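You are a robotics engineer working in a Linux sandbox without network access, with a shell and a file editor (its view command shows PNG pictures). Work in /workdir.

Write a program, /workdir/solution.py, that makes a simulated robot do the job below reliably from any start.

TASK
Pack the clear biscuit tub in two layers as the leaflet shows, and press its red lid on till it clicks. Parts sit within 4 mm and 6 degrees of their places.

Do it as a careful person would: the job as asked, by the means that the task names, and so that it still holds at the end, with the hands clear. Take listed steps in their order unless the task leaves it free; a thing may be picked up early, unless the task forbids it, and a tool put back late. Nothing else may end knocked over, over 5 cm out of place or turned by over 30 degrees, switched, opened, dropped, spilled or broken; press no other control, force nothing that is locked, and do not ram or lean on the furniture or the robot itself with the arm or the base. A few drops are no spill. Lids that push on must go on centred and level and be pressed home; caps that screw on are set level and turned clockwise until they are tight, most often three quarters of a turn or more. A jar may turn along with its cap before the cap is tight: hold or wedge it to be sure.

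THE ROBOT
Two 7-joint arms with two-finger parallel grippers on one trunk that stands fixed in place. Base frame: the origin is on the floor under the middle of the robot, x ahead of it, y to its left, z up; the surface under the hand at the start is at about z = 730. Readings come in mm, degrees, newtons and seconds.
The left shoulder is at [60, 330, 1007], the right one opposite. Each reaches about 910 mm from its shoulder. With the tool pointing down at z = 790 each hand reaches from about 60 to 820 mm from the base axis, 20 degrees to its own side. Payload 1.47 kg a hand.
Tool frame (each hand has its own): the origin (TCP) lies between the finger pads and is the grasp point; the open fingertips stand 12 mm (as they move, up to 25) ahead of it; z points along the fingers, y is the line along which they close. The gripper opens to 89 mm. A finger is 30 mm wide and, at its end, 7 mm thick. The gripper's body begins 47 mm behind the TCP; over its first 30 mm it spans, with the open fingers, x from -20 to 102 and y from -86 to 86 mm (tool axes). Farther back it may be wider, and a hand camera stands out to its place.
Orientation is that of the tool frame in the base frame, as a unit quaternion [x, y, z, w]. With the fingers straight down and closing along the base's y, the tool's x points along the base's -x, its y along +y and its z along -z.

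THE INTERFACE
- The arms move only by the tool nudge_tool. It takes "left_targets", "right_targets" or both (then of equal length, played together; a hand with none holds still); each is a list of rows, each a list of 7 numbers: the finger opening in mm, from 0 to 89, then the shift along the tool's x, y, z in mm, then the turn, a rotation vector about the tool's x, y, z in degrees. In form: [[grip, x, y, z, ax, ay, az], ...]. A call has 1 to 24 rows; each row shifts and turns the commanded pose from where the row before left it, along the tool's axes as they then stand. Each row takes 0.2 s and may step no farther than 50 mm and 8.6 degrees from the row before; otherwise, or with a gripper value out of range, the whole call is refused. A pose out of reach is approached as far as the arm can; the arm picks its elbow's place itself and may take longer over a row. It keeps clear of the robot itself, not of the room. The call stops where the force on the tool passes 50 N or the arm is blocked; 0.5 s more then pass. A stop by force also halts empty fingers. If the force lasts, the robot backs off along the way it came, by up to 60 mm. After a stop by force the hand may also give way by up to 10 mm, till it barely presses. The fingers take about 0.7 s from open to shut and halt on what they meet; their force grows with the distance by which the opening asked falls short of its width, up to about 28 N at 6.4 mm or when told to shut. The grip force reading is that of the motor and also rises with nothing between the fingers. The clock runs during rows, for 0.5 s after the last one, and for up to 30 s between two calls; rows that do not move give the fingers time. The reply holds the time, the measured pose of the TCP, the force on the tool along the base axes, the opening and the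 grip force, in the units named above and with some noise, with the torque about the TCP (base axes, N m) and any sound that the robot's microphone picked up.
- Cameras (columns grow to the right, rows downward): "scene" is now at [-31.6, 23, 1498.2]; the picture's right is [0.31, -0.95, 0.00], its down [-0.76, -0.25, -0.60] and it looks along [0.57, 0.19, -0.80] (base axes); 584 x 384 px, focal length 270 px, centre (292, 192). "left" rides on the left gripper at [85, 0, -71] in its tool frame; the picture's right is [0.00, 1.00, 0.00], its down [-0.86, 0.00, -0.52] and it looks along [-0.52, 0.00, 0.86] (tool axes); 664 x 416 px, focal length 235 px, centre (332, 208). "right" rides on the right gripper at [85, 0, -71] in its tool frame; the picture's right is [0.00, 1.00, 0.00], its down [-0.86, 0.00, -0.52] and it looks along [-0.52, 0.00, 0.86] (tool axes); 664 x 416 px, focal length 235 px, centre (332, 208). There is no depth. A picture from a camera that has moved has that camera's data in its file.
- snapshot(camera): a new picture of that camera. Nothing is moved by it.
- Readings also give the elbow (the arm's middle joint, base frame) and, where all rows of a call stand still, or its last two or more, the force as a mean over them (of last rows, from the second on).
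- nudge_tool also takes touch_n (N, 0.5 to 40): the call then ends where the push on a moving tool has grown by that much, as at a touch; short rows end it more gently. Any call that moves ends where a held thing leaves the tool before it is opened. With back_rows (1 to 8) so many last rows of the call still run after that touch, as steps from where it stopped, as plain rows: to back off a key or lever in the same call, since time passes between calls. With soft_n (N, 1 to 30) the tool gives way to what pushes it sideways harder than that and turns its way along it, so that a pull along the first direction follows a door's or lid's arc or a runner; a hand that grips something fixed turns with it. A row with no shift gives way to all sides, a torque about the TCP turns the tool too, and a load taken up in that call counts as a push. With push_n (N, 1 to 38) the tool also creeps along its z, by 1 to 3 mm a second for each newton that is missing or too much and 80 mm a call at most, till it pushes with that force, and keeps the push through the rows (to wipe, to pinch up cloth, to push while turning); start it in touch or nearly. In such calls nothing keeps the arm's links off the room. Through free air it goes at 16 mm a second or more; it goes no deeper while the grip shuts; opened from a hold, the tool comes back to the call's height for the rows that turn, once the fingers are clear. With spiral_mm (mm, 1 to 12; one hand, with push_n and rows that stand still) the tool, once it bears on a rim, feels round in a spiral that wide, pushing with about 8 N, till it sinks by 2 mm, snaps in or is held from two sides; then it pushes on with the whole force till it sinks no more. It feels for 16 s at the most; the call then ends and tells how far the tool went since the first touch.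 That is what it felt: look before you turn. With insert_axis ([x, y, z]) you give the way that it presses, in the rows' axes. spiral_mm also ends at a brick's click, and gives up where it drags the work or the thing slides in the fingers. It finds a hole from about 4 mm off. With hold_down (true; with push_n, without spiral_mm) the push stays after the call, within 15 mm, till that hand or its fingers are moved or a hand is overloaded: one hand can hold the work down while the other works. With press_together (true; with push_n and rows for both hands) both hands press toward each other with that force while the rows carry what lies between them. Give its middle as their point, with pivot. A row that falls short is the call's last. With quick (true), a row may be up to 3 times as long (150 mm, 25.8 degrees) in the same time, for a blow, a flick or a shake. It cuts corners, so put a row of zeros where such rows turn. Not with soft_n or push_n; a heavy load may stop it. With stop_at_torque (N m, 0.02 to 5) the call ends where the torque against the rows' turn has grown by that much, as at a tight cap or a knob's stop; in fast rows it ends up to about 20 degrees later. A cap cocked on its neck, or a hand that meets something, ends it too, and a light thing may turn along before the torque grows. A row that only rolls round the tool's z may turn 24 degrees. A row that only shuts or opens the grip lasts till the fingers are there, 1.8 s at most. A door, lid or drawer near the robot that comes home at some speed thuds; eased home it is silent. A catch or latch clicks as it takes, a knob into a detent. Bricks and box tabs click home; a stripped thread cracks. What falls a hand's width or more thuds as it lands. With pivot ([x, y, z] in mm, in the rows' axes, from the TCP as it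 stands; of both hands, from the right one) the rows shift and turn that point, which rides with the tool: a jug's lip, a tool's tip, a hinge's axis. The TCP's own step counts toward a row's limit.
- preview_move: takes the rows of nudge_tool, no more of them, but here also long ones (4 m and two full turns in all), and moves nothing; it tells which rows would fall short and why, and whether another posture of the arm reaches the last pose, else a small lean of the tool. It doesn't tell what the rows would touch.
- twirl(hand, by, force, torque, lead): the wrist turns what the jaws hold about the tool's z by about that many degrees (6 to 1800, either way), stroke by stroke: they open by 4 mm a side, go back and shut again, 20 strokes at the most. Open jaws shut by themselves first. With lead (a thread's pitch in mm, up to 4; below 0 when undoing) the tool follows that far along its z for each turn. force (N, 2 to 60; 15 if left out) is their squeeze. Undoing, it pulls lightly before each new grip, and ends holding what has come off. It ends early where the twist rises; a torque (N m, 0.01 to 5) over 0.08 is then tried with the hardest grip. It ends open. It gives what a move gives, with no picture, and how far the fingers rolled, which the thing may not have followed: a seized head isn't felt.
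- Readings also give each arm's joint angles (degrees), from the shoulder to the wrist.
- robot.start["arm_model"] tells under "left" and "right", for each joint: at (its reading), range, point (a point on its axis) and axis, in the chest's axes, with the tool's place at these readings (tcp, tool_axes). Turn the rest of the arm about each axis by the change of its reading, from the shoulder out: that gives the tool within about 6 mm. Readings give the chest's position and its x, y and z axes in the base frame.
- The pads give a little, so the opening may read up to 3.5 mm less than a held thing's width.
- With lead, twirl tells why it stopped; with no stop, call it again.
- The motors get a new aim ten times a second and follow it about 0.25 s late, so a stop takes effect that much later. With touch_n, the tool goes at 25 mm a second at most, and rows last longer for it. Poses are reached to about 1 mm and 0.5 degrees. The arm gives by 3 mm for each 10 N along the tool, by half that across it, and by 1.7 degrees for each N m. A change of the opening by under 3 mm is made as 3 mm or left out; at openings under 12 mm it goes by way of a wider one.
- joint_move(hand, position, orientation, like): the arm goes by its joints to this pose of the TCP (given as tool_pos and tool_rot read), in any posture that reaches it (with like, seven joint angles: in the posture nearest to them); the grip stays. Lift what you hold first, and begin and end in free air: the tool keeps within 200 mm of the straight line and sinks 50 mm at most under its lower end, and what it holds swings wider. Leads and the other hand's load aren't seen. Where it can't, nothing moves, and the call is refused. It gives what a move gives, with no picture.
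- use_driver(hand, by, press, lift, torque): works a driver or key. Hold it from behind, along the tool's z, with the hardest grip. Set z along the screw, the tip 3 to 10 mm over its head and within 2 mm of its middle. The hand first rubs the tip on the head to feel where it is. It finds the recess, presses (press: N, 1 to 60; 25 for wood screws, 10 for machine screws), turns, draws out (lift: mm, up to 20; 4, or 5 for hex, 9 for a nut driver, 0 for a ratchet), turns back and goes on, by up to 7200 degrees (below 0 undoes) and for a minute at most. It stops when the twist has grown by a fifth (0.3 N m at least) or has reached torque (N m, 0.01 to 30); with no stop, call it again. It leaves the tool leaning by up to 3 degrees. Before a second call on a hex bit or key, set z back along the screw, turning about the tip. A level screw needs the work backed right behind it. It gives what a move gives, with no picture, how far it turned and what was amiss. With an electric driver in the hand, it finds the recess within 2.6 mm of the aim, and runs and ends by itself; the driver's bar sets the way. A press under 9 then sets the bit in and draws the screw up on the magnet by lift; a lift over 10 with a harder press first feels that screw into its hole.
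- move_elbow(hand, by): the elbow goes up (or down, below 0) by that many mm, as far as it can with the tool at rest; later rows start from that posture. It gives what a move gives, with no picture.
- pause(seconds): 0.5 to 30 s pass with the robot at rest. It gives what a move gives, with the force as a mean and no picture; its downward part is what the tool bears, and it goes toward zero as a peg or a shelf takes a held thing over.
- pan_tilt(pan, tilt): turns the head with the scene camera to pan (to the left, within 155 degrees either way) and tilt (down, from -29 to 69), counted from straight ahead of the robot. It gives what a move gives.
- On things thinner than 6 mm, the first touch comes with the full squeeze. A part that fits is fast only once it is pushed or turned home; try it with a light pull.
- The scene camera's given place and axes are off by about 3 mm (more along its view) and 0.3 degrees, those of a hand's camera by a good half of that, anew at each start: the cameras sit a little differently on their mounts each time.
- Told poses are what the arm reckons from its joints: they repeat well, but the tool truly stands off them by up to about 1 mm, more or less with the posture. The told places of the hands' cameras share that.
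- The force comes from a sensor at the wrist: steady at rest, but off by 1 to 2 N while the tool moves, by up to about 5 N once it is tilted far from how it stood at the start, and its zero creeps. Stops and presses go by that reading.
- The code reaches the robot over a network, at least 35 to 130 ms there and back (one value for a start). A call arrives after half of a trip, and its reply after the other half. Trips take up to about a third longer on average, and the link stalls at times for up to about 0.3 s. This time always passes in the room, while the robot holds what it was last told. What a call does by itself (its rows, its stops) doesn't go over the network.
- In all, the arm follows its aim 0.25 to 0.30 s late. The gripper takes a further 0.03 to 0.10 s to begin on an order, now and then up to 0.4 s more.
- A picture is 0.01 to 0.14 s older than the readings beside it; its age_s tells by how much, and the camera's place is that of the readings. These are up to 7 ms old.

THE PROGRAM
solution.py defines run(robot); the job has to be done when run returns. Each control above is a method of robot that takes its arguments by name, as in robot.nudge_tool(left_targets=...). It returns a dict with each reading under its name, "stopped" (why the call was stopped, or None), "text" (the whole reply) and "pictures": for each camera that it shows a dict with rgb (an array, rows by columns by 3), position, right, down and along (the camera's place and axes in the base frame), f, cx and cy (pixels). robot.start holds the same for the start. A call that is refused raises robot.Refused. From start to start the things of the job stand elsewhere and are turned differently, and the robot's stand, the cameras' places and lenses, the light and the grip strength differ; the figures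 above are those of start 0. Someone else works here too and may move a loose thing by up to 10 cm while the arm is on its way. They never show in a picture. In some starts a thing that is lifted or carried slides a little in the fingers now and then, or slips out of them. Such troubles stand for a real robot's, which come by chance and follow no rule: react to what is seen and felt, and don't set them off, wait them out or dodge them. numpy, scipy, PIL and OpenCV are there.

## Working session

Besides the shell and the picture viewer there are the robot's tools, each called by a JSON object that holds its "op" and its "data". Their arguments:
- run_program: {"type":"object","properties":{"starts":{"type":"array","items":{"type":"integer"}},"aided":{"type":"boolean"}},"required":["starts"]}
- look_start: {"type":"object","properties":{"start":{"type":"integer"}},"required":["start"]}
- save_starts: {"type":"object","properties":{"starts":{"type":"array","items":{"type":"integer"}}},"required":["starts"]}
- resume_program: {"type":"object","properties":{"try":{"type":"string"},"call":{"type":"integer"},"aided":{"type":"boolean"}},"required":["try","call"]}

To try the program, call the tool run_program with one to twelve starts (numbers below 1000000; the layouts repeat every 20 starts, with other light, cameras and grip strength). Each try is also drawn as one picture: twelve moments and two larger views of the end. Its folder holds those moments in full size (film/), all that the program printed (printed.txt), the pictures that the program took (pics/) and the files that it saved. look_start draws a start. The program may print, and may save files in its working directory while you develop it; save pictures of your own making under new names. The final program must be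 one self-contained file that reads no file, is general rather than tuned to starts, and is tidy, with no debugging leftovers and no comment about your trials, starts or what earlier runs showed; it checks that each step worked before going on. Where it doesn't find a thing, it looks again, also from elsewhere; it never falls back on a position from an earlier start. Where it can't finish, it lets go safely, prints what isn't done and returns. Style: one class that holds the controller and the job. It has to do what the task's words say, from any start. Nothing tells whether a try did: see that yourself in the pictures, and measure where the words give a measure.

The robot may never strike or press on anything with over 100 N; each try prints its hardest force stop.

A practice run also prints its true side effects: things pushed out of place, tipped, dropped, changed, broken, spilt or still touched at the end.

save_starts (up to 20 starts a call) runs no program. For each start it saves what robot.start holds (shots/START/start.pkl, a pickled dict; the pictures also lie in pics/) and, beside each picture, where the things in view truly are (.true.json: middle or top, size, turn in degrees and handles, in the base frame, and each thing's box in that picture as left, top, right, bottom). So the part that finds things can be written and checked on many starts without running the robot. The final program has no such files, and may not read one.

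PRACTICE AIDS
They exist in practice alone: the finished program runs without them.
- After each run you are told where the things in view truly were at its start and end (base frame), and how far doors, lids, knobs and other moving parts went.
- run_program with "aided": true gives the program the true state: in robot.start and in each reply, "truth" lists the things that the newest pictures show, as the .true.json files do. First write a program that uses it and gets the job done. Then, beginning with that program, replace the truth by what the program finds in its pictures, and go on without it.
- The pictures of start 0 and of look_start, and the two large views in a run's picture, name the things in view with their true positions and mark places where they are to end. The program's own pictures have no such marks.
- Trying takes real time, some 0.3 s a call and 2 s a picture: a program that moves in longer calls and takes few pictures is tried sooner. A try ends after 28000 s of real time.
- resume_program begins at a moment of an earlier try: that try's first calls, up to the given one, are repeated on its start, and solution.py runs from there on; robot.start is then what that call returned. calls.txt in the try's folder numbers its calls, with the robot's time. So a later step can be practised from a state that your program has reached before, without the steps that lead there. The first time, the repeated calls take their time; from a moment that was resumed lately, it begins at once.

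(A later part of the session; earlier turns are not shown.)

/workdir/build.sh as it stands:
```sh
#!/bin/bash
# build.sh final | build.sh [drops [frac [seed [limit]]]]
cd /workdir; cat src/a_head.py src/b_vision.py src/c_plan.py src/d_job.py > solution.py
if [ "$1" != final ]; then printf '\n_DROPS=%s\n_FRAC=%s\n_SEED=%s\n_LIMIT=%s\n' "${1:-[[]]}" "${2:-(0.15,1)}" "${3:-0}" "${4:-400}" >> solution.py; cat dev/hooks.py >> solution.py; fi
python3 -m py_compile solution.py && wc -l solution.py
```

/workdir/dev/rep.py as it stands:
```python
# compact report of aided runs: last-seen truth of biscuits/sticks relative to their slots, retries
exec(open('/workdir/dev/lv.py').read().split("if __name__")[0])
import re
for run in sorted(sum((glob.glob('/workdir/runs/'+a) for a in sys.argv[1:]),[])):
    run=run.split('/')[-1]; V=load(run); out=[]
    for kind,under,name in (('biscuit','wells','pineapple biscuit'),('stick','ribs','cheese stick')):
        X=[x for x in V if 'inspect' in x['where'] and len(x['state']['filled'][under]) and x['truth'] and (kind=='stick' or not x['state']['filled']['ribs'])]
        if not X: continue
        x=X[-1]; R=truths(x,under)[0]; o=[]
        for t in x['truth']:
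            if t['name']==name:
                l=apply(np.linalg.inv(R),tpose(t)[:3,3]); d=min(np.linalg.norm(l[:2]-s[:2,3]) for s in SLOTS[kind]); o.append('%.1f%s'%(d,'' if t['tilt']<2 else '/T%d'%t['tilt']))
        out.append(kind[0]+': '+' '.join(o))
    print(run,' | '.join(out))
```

{"op": "run_program", "data": {"starts": [3,4,7,10,14,17], "aided": true}}

```text
start 3: the program ran to its end; ended at 422 s after 285 calls; force stops 0; side effects: none; picture: runs/030_start3/film.png
truly, at the start (base frame, mm): biscuit tub middle [688.0, 97.0, 761.0], turned -86.0 degrees; well insert middle [541.0, 280.0, 744.0], turned -178.0 degrees; ribbed insert middle [696.0, 288.0, 741.0], turned -90.0 degrees; pineapple biscuit middle [584.0, -87.0, 745.0], turned 89.0 degrees; pineapple biscuit middle [583.0, -146.0, 745.0], turned 129.0 degrees; pineapple biscuit middle [581.0, -205.0, 745.0], turned 169.0 degrees; pineapple biscuit middle [526.0, -86.0, 745.0], turned -151.0 degrees; pineapple biscuit middle [524.0, -145.0, 745.0], turned -111.0 degrees; pineapple biscuit middle [523.0, -204.0, 745.0], turned -71.0 degrees; cheese stick middle [533.0, 154.0, 741.0], turned -86.0 degrees; cheese stick middle [532.0, 107.0, 741.0], turned -95.0 degrees; cheese stick middle [531.0, 60.0, 741.0], turned -88.0 degrees; cheese stick middle [530.0, 13.0, 741.0], turned -97.0 degrees; tub lid middle [704.0, -172.0, 747.0], turned -93.0 degrees; biscuit sheet middle [553.0, -145.0, 734.0], turned -91.0 degrees; cheese stick sheet middle [532.0, 83.0, 734.0], turned -91.0 degrees
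truly, at the end (base frame, mm): biscuit tub middle [689.0, 97.0, 761.0], turned -87.0 degrees; well insert middle [689.0, 97.0, 748.0], turned -87.0 degrees; ribbed insert middle [690.0, 98.0, 774.0], turned -87.0 degrees; cheese stick middle [686.0, 154.0, 773.0], turned -87.0 degrees; cheese stick middle [688.0, 121.0, 773.0], turned -87.0 degrees; cheese stick middle [693.0, 43.0, 773.0], turned -87.0 degrees; cheese stick middle [691.0, 75.0, 773.0], turned -86.0 degrees; tub lid middle [689.0, 98.0, 803.0], turned -87.0 degrees; measuring cup middle [459.0, 537.0, 750.0], turned -84.0 degrees; measuring cup middle [415.0, 633.0, 750.0], turned -96.0 degrees; six-sided end ring middle [535.0, -530.0, 738.0], turned -90.0 degrees; chilled dough roll middle [537.0, -645.0, 759.0], turned 90.0 degrees; measuring cup middle [587.0, 535.0, 750.0], turned -90.0 degrees; measuring cup middle [542.0, 632.0, 750.0], turned -102.0 degrees; saucer middle [537.0, -645.0, 736.0], turned 90.0 degrees; plunger knob middle [622.0, -530.0, 744.0], turned 90.0 degrees
T 140 Trouble: the ribbed insert slipped out of the fingers.
The tub is packed and its lid has clicked.
calls 285 pics 71 real 399 robot 422.2 click True

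start 4: the program ran to its end; ended at 437 s after 276 calls; force stops 0; side effects: none; picture: runs/030_start4/film.png
truly, at the start (base frame, mm): biscuit tub middle [580.0, 49.0, 761.0], turned -75.0 degrees; well insert middle [446.0, 277.0, 744.0], turned -83.0 degrees; ribbed insert middle [593.0, 300.0, 741.0], turned -99.0 degrees; pineapple biscuit middle [478.0, -100.0, 745.0], turned 91.0 degrees; pineapple biscuit middle [479.0, -159.0, 745.0], turned 131.0 degrees; pineapple biscuit middle [480.0, -218.0, 745.0], turned 171.0 degrees; pineapple biscuit middle [419.0, -101.0, 745.0], turned -149.0 degrees; pineapple biscuit middle [420.0, -160.0, 745.0], turned -109.0 degrees; pineapple biscuit middle [422.0, -219.0, 745.0], turned -69.0 degrees; cheese stick middle [431.0, 125.0, 741.0], turned -82.0 degrees; cheese stick middle [434.0, 78.0, 741.0], turned -91.0 degrees; cheese stick middle [436.0, 31.0, 741.0], turned -84.0 degrees; cheese stick middle [439.0, -16.0, 741.0], turned -93.0 degrees; tub lid middle [660.0, -283.0, 747.0], turned -167.0 degrees; biscuit sheet middle [450.0, -160.0, 734.0], turned -89.0 degrees; leaflet middle [779.0, 70.0, 863.0], turned -90.0 degrees
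truly, at the end (base frame, mm): biscuit tub middle [580.0, 50.0, 761.0], turned -75.0 degrees; well insert middle [579.0, 49.0, 748.0], turned -74.0 degrees; ribbed insert middle [580.0, 49.0, 774.0], turned 105.0 degrees; cheese stick middle [586.0, 27.0, 773.0], turned -75.0 degrees; cheese stick middle [566.0, 104.0, 773.0], turned -75.0 degrees; cheese stick middle [574.0, 71.0, 773.0], turned -75.0 degrees; cheese stick middle [594.0, -5.0, 773.0], turned -75.0 degrees; tub lid middle [580.0, 51.0, 803.0], turned -75.0 degrees; measuring cup middle [359.0, 537.0, 750.0], turned -84.0 degrees; measuring cup middle [487.0, 535.0, 750.0], turned -90.0 degrees; six-sided end ring middle [435.0, -530.0, 738.0], turned -90.0 degrees; chilled dough roll middle [437.0, -645.0, 759.0], turned 90.0 degrees; measuring cup middle [442.0, 632.0, 750.0], turned -102.0 degrees; measuring cup middle [315.0, 633.0, 750.0], turned -96.0 degrees; plunger knob middle [522.0, -530.0, 744.0], turned 90.0 degrees; barrel cap middle [500.0, -435.0, 737.0], turned 90.0 degrees
T 136 Trouble: the ribbed insert slipped out of the fingers.
T 147 Trouble: the ribbed insert isn't where it was.
The tub is packed and its lid has clicked.
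calls 276 pics 75 real 404 robot 436.7 click True

start 7: the program ran to its end; ended at 419 s after 276 calls; force stops 0; side effects: none; picture: runs/030_start7/film.png
truly, at the start (base frame, mm): biscuit tub middle [634.0, 51.0, 761.0], turned -92.0 degrees; well insert middle [502.0, 282.0, 744.0], turned -101.0 degrees; ribbed insert middle [650.0, 297.0, 741.0], turned -93.0 degrees; pineapple biscuit middle [513.0, -111.0, 745.0], turned 88.0 degrees; pineapple biscuit middle [511.0, -170.0, 745.0], turned 128.0 degrees; pineapple biscuit middle [509.0, -229.0, 745.0], turned 168.0 degrees; pineapple biscuit middle [454.0, -109.0, 745.0], turned -152.0 degrees; pineapple biscuit middle [452.0, -168.0, 745.0], turned -112.0 degrees; pineapple biscuit middle [451.0, -227.0, 745.0], turned -72.0 degrees; cheese stick middle [501.0, 121.0, 741.0], turned -87.0 degrees; cheese stick middle [500.0, 74.0, 741.0], turned -96.0 degrees; cheese stick middle [498.0, 27.0, 741.0], turned -89.0 degrees; cheese stick middle [496.0, -20.0, 741.0], turned -98.0 degrees; tub lid middle [673.0, -197.0, 747.0], turned -68.0 degrees; biscuit sheet middle [482.0, -169.0, 734.0], turned -92.0 degrees; barrel cap middle [550.0, -435.0, 737.0], turned 90.0 degrees
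truly, at the end (base frame, mm): biscuit tub middle [635.0, 52.0, 761.0], turned -92.0 degrees; well insert middle [636.0, 51.0, 748.0], turned -92.0 degrees; ribbed insert middle [634.0, 51.0, 774.0], turned -92.0 degrees; cheese stick middle [636.0, 106.0, 773.0], turned -93.0 degrees; cheese stick middle [635.0, 73.0, 773.0], turned -92.0 degrees; cheese stick middle [634.0, 27.0, 773.0], turned -92.0 degrees; cheese stick middle [633.0, -6.0, 773.0], turned -92.0 degrees; tub lid middle [635.0, 52.0, 803.0], turned 88.0 degrees; measuring cup middle [409.0, 537.0, 750.0], turned -84.0 degrees; measuring cup middle [365.0, 633.0, 750.0], turned -96.0 degrees; six-sided end ring middle [485.0, -530.0, 738.0], turned -90.0 degrees; measuring cup middle [537.0, 535.0, 750.0], turned -90.0 degrees; chilled dough roll middle [487.0, -645.0, 759.0], turned 90.0 degrees; measuring cup middle [492.0, 632.0, 750.0], turned -102.0 degrees; saucer middle [487.0, -645.0, 736.0], turned 90.0 degrees; plunger knob middle [572.0, -530.0, 744.0], turned 90.0 degrees
T 38 Trouble: the pineapple biscuit slipped out of the fingers.
The tub is packed and its lid has clicked.
calls 276 pics 71 real 386 robot 418.9 click True

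start 10: the program ran to its end; ended at 435 s after 284 calls; force stops 0; side effects: none; picture: runs/030_start10/film.png
truly, at the start (base frame, mm): biscuit tub middle [678.0, 42.0, 761.0], turned -85.0 degrees; well insert middle [536.0, 211.0, 744.0], turned 7.0 degrees; ribbed insert middle [694.0, 252.0, 741.0], turned -89.0 degrees; pineapple biscuit middle [576.0, -149.0, 745.0], turned 88.0 degrees; pineapple biscuit middle [575.0, -208.0, 745.0], turned 128.0 degrees; pineapple biscuit middle [573.0, -267.0, 745.0], turned 168.0 degrees; pineapple biscuit middle [518.0, -148.0, 745.0], turned -152.0 degrees; pineapple biscuit middle [516.0, -207.0, 745.0], turned -112.0 degrees; pineapple biscuit middle [514.0, -266.0, 745.0], turned -72.0 degrees; cheese stick middle [521.0, 79.0, 741.0], turned -89.0 degrees; cheese stick middle [518.0, 32.0, 741.0], turned -98.0 degrees; cheese stick middle [515.0, -14.0, 741.0], turned -91.0 degrees; cheese stick middle [511.0, -61.0, 741.0], turned -100.0 degrees; tub lid middle [697.0, -204.0, 747.0], turned -90.0 degrees; cheese stick sheet middle [516.0, 9.0, 734.0], turned -94.0 degrees; biscuit sheet middle [545.0, -208.0, 734.0], turned -92.0 degrees
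truly, at the end (base frame, mm): biscuit tub middle [680.0, 41.0, 761.0], turned -86.0 degrees; well insert middle [680.0, 40.0, 748.0], turned 94.0 degrees; ribbed insert middle [681.0, 40.0, 774.0], turned -86.0 degrees; cheese stick middle [677.0, 96.0, 773.0], turned -85.0 degrees; cheese stick middle [679.0, 63.0, 773.0], turned -86.0 degrees; cheese stick middle [685.0, -16.0, 773.0], turned -86.0 degrees; cheese stick middle [683.0, 17.0, 773.0], turned -86.0 degrees; tub lid middle [680.0, 41.0, 803.0], turned -86.0 degrees; measuring cup middle [459.0, 487.0, 750.0], turned -84.0 degrees; measuring cup middle [415.0, 583.0, 750.0], turned -96.0 degrees; measuring cup middle [542.0, 582.0, 750.0], turned -102.0 degrees; six-sided end ring middle [535.0, -580.0, 738.0], turned -90.0 degrees; measuring cup middle [587.0, 485.0, 750.0], turned -90.0 degrees; chilled dough roll middle [537.0, -695.0, 759.0], turned 90.0 degrees; barrel cap middle [600.0, -485.0, 737.0], turned 90.0 degrees; plunger knob middle [622.0, -580.0, 744.0], turned 90.0 degrees
T 99 Trouble: the pineapple biscuit isn't where it was.
T 243 Trouble: the lid slipped out of the fingers.
The tub is packed and its lid has clicked.
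calls 284 pics 74 real 397 robot 435.1 click True

start 14: the program ran to its end; ended at 418 s after 263 calls; force stops 0; side effects: none; picture: runs/030_start14/film.png
truly, at the start (base frame, mm): biscuit tub middle [629.0, -7.0, 761.0], turned -78.0 degrees; well insert middle [494.0, 265.0, 744.0], turned -94.0 degrees; ribbed insert middle [633.0, 225.0, 741.0], turned -88.0 degrees; pineapple biscuit middle [547.0, -155.0, 745.0], turned 88.0 degrees; pineapple biscuit middle [545.0, -214.0, 745.0], turned 128.0 degrees; pineapple biscuit middle [543.0, -273.0, 745.0], turned 168.0 degrees; pineapple biscuit middle [488.0, -154.0, 745.0], turned -152.0 degrees; pineapple biscuit middle [486.0, -213.0, 745.0], turned -112.0 degrees; pineapple biscuit middle [485.0, -272.0, 745.0], turned -72.0 degrees; cheese stick middle [486.0, 70.0, 741.0], turned -86.0 degrees; cheese stick middle [485.0, 23.0, 741.0], turned -95.0 degrees; cheese stick middle [485.0, -24.0, 741.0], turned -88.0 degrees; cheese stick middle [484.0, -71.0, 741.0], turned -97.0 degrees; tub lid middle [660.0, -205.0, 747.0], turned -90.0 degrees; cheese stick sheet middle [485.0, -1.0, 734.0], turned -91.0 degrees; biscuit sheet middle [516.0, -214.0, 734.0], turned -92.0 degrees
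truly, at the end (base frame, mm): biscuit tub middle [629.0, -7.0, 761.0], turned -79.0 degrees; well insert middle [630.0, -7.0, 748.0], turned -78.0 degrees; ribbed insert middle [631.0, -8.0, 774.0], turned -78.0 degrees; cheese stick middle [620.0, 47.0, 773.0], turned -78.0 degrees; cheese stick middle [626.0, 13.0, 773.0], turned -78.0 degrees; cheese stick middle [636.0, -31.0, 773.0], turned -79.0 degrees; cheese stick middle [642.0, -63.0, 773.0], turned -78.0 degrees; tub lid middle [629.0, -7.0, 803.0], turned -78.0 degrees; measuring cup middle [409.0, 487.0, 750.0], turned -84.0 degrees; measuring cup middle [365.0, 583.0, 750.0], turned -96.0 degrees; measuring cup middle [492.0, 582.0, 750.0], turned -102.0 degrees; six-sided end ring middle [485.0, -580.0, 738.0], turned -90.0 degrees; measuring cup middle [537.0, 485.0, 750.0], turned -90.0 degrees; barrel cap middle [550.0, -485.0, 737.0], turned 90.0 degrees; chilled dough roll middle [487.0, -695.0, 759.0], turned 90.0 degrees; plunger knob middle [572.0, -580.0, 744.0], turned 90.0 degrees
T 219 Trouble: the lid slipped out of the fingers.
The tub is packed and its lid has clicked.
calls 263 pics 70 real 389 robot 417.9 click True

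start 17: the program ran to its end; ended at 446 s after 288 calls; force stops 0; side effects: none; picture: runs/030_start17/film.png
truly, at the start (base frame, mm): biscuit tub middle [627.0, 125.0, 761.0], turned -75.0 degrees; well insert middle [513.0, 341.0, 744.0], turned -94.0 degrees; ribbed insert middle [652.0, 344.0, 741.0], turned -87.0 degrees; pineapple biscuit middle [532.0, -85.0, 745.0], turned 91.0 degrees; pineapple biscuit middle [533.0, -144.0, 745.0], turned 131.0 degrees; pineapple biscuit middle [534.0, -203.0, 745.0], turned 171.0 degrees; pineapple biscuit middle [473.0, -86.0, 745.0], turned -149.0 degrees; pineapple biscuit middle [474.0, -145.0, 745.0], turned -109.0 degrees; pineapple biscuit middle [476.0, -204.0, 745.0], turned -69.0 degrees; cheese stick middle [476.0, 206.0, 741.0], turned -88.0 degrees; cheese stick middle [473.0, 159.0, 741.0], turned -97.0 degrees; cheese stick middle [471.0, 112.0, 741.0], turned -90.0 degrees; cheese stick middle [468.0, 65.0, 741.0], turned -99.0 degrees; tub lid middle [660.0, -105.0, 747.0], turned -90.0 degrees; cheese stick sheet middle [472.0, 135.0, 734.0], turned -93.0 degrees; biscuit sheet middle [504.0, -145.0, 734.0], turned -89.0 degrees
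truly, at the end (base frame, mm): biscuit tub middle [627.0, 126.0, 761.0], turned -75.0 degrees; well insert middle [627.0, 125.0, 748.0], turned -75.0 degrees; ribbed insert middle [627.0, 125.0, 774.0], turned -74.0 degrees; tub lid middle [627.0, 125.0, 803.0], turned -75.0 degrees; measuring cup middle [410.0, 587.0, 750.0], turned -84.0 degrees; chilled dough roll middle [487.0, -595.0, 759.0], turned 90.0 degrees; six-sided end ring middle [485.0, -480.0, 738.0], turned -90.0 degrees; measuring cup middle [537.0, 585.0, 750.0], turned -90.0 degrees; saucer middle [487.0, -595.0, 736.0], turned 90.0 degrees; measuring cup middle [365.0, 683.0, 750.0], turned -96.0 degrees; measuring cup middle [492.0, 682.0, 750.0], turned -102.0 degrees; plunger knob middle [572.0, -480.0, 744.0], turned 90.0 degrees; barrel cap middle [550.0, -385.0, 737.0], turned 90.0 degrees; measuring cup middle [614.0, 690.0, 750.0], turned -78.0 degrees; press barrel middle [650.0, -395.0, 780.0], turned 90.0 degrees; plunger middle [650.0, -480.0, 776.0], turned 90.0 degrees
T 21 Trouble: the well insert slipped out of the fingers.
T 114 Trouble: the pineapple biscuit isn't where it was.
The tub is packed and its lid has clicked.
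calls 288 pics 75 real 412 robot 446.4 click True
```

```bash
cd /workdir && for s in 17 10; do awk '/BASE OFF/{on=1} on' runs/030_start$s/dev.log | grep -v align | sed 's/  */ /g' | cut -c1-150; echo; done; python3 dev/rep.py '030_*'
```

```text
268 BASE OFF
269 set_grip 0.0 -> 0.0 17.4
274 lower h -13.0 xy [-1. -1.3] F [-0.4, -0.2, -0.1] M [0.03, -0.05, 0.01]
276 travel off [-2.7 2.4 -0.6 0.1 0.2 -0.1]
278 snap 72 l [626. 196.3 850.9] [0.1 0.1 0.1]
278 fit lid 1 [625.1 195.7 785.5] y-74.8 t0.0 sh 0.00/0.00 vis 0.85 dbt 4.00 ERR [-1.9 69.7 0.5] 0.2 tilt 0
278 locate lid 1 [(626, 127, 785, 1.0)]
280 snap 73 l [611.7 151.5 880.1] [ 0.1 -0. 0. ]
280 fit lid 1 [626.5 125.9 785.4] y105.1 t0.0 sh 1.00/1.00 vis 0.90 dbt 0.11 ERR [-0.5 -0.1 0.4] 0.1 tilt 0
280 fit lid 2 [626.4 126.8 785.4] y105.1 t0.0 sh 0.90/0.76 vis 0.89 dbt 0.10 ERR [-0.6 0.8 0.4] 0.1 tilt 0
282 snap 74 l [606.1 156.9 879.9] [ 0.1 -0. 0. ]
282 fit lid 1 [626.2 126.1 785.5] y-74.9 t0.0 sh 1.00/1.00 vis 0.89 dbt 0.11 ERR [-0.8 0.1 0.5] 0.1 tilt 0
282 fit lid 1 [626.2 126.1 785.5] y-74.9 t0.0 sh 1.00/1.00 vis 0.89 dbt 0.11 ERR [-0.8 0.1 0.5] 0.1 tilt 0
282 shows ('lid', 0, True)
282 inspect ('lid', {0}, [])
283 set_grip 0.0 -> 0.0 18.6
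286 ! nudge_tool [627. 125.6 844.9] F [0.8, 0.3, 1.2] M [0.02, 0.22, 0.01] open 0.0 stopped in row 13 (left hand): the force on the tool changed by as
286 lower h 0.1 xy [ 0.8 -0.5] F [0.8, 0.3, 1.2] M [0.02, 0.22, 0.01]

269 BASE OFF
270 set_grip 0.0 -> 0.0 21.7
272 lower h -14.9 xy [-0.6 -0.1] F [-0.1, 0.5, 0.1] M [-0.09, -0.02, 0.0]
275 snap 71 r [619. 60.3 850. ] [ 0.1 9.8 -0.4]
275 fit lid 1 [614.6 62.9 785.5] y-87.4 t0.0 sh 0.02/0.00 vis 0.88 dbt 4.00 ERR [-64.4 21.9 0.5] -1.4 tilt 0
275 locate lid 1 [(677, 40, 786, 0.6)]
277 snap 72 r [661.7 65. 880. ] [ 0.1 20.1 0.2]
277 fit lid 1 [678.5 40.3 785.6] y94.3 t0.0 sh 0.80/0.70 vis 1.00 dbt 0.11 ERR [-0.5 -0.7 0.6] 0.3 tilt 0
277 fit lid 2 [678.5 40.3 785.6] y94.2 t0.0 sh 0.72/0.60 vis 0.91 dbt 0.09 ERR [-0.5 -0.7 0.6] 0.2 tilt 0
279 snap 73 r [658. 70.4 879.9] [-0.4 20. 0.2]
279 fit lid 1 [678. 40.3 785.6] y-85.7 t0.0 sh 0.88/0.85 vis 1.00 dbt 0.11 ERR [-1. -0.7 0.6] 0.3 tilt 0
279 fit lid 1 [678. 40.3 785.6] y-85.7 t0.0 sh 0.88/0.85 vis 1.00 dbt 0.11 ERR [-1. -0.7 0.6] 0.3 tilt 0
279 shows ('lid', 0, True)
279 inspect ('lid', {0}, [])
280 set_grip 0.0 -> 0.0 22.6
282 ! nudge_tool [684.5 41. 848.6] F [-0.5, 0.0, 1.4] M [-0.1, 0.02, -0.01] open 0.0 stopped in row 14 (right hand): the force on the tool changed by 
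282 lower h 0.2 xy [0.8 0.6] F [-0.5, 0.0, 1.4] M [-0.1, 0.02, -0.01]
283 ! nudge_tool [684. 40.6 860.5] F [0.4, 0.3, 0.2] M [-0.07, 0.08, -0.01] open 0.0 snap

030_start10 b: 0.6 1.0 1.8 2.4 1.9 1.0 | s: 0.9 0.4 1.1 0.4
030_start14 b: 0.3 0.8 1.0 1.0 2.0 1.8 | s: 1.8 1.7 1.3 0.7
030_start17 b: 0.5 1.0 1.2 1.0 1.0 0.8 | s: 0.9 1.0 0.4 0.5
030_start3 b: 1.0 1.0 0.5 1.2 0.4 0.9 | s: 1.1 2.0 0.1 0.2
030_start4 b: 1.5 1.8 0.8 0.7 1.7 0.3 | s: 0.2 1.0 0.2 0.5
030_start7 b: 2.0 1.0 0.3 0.0 1.6 1.4 | s: 0.1 0.2 0.8 1.0
```

View /workdir/runs/030_start17/film.png

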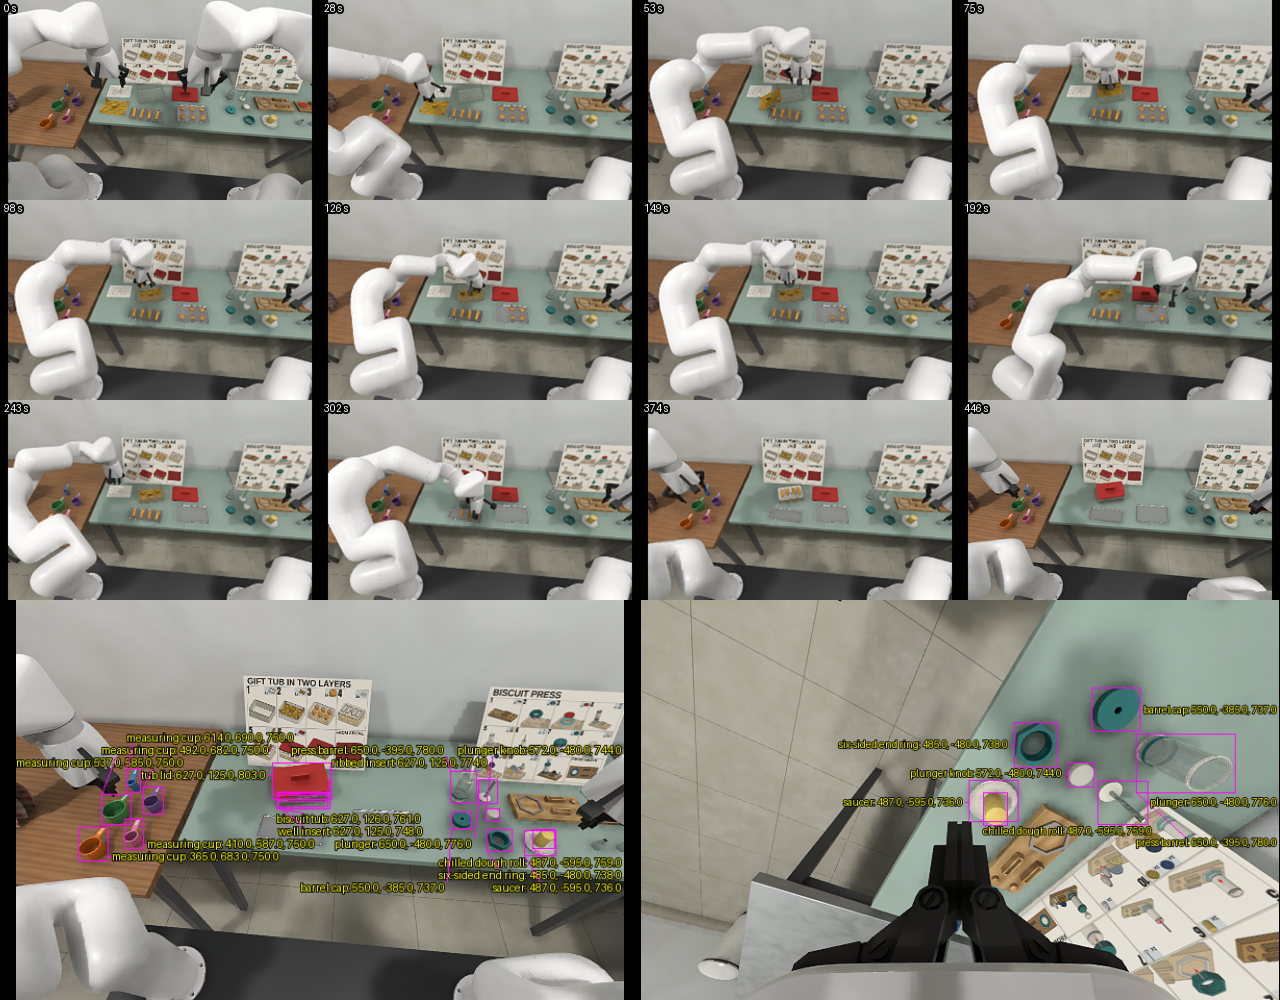

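```bash
cd /workdir && ./build.sh final && grep -c "_G\.\|hooks\|truth" solution.py; grep -n "open(\|pickle\|import " solution.py; cp solution.py /workdir/dev/final_v4.py; md5sum solution.py; ls runs/030_start17 runs/030_start17/pics | head -20; cat runs/030_start17/pics/$(ls runs/030_start17/pics | grep json | sed -n 30p)
```

```text
1394 solution.py
0
6:from dataclasses import dataclass
7:from functools import lru_cache
8:from itertools import combinations, product
9:from types import SimpleNamespace as Record
11:import cv2
12:import numpy as np
13:from scipy.optimize import differential_evolution
14:from scipy.spatial.transform import Rotation
c69823f33846a04bfe34f7a103350607  solution.py
runs/030_start17:
calls.txt
dev.log
film
film.png
pics
printed.txt
solution.py
views.pkl

runs/030_start17/pics:
000_left.json
000_left.png
000_right.json
000_right.png
000_scene.json
000_scene.png
004_right.json
004_right.png
008_left.json
{"position": [563.8, 115.6, 894.6], "right": [-0.1816, 0.9833, 0.0009], "down": [0.7936, 0.146, 0.5906], "along": [0.5807, 0.1079, -0.807], "f": 235.3, "cx": 332.0, "cy": 208.0, "age_s": 0.035}
```

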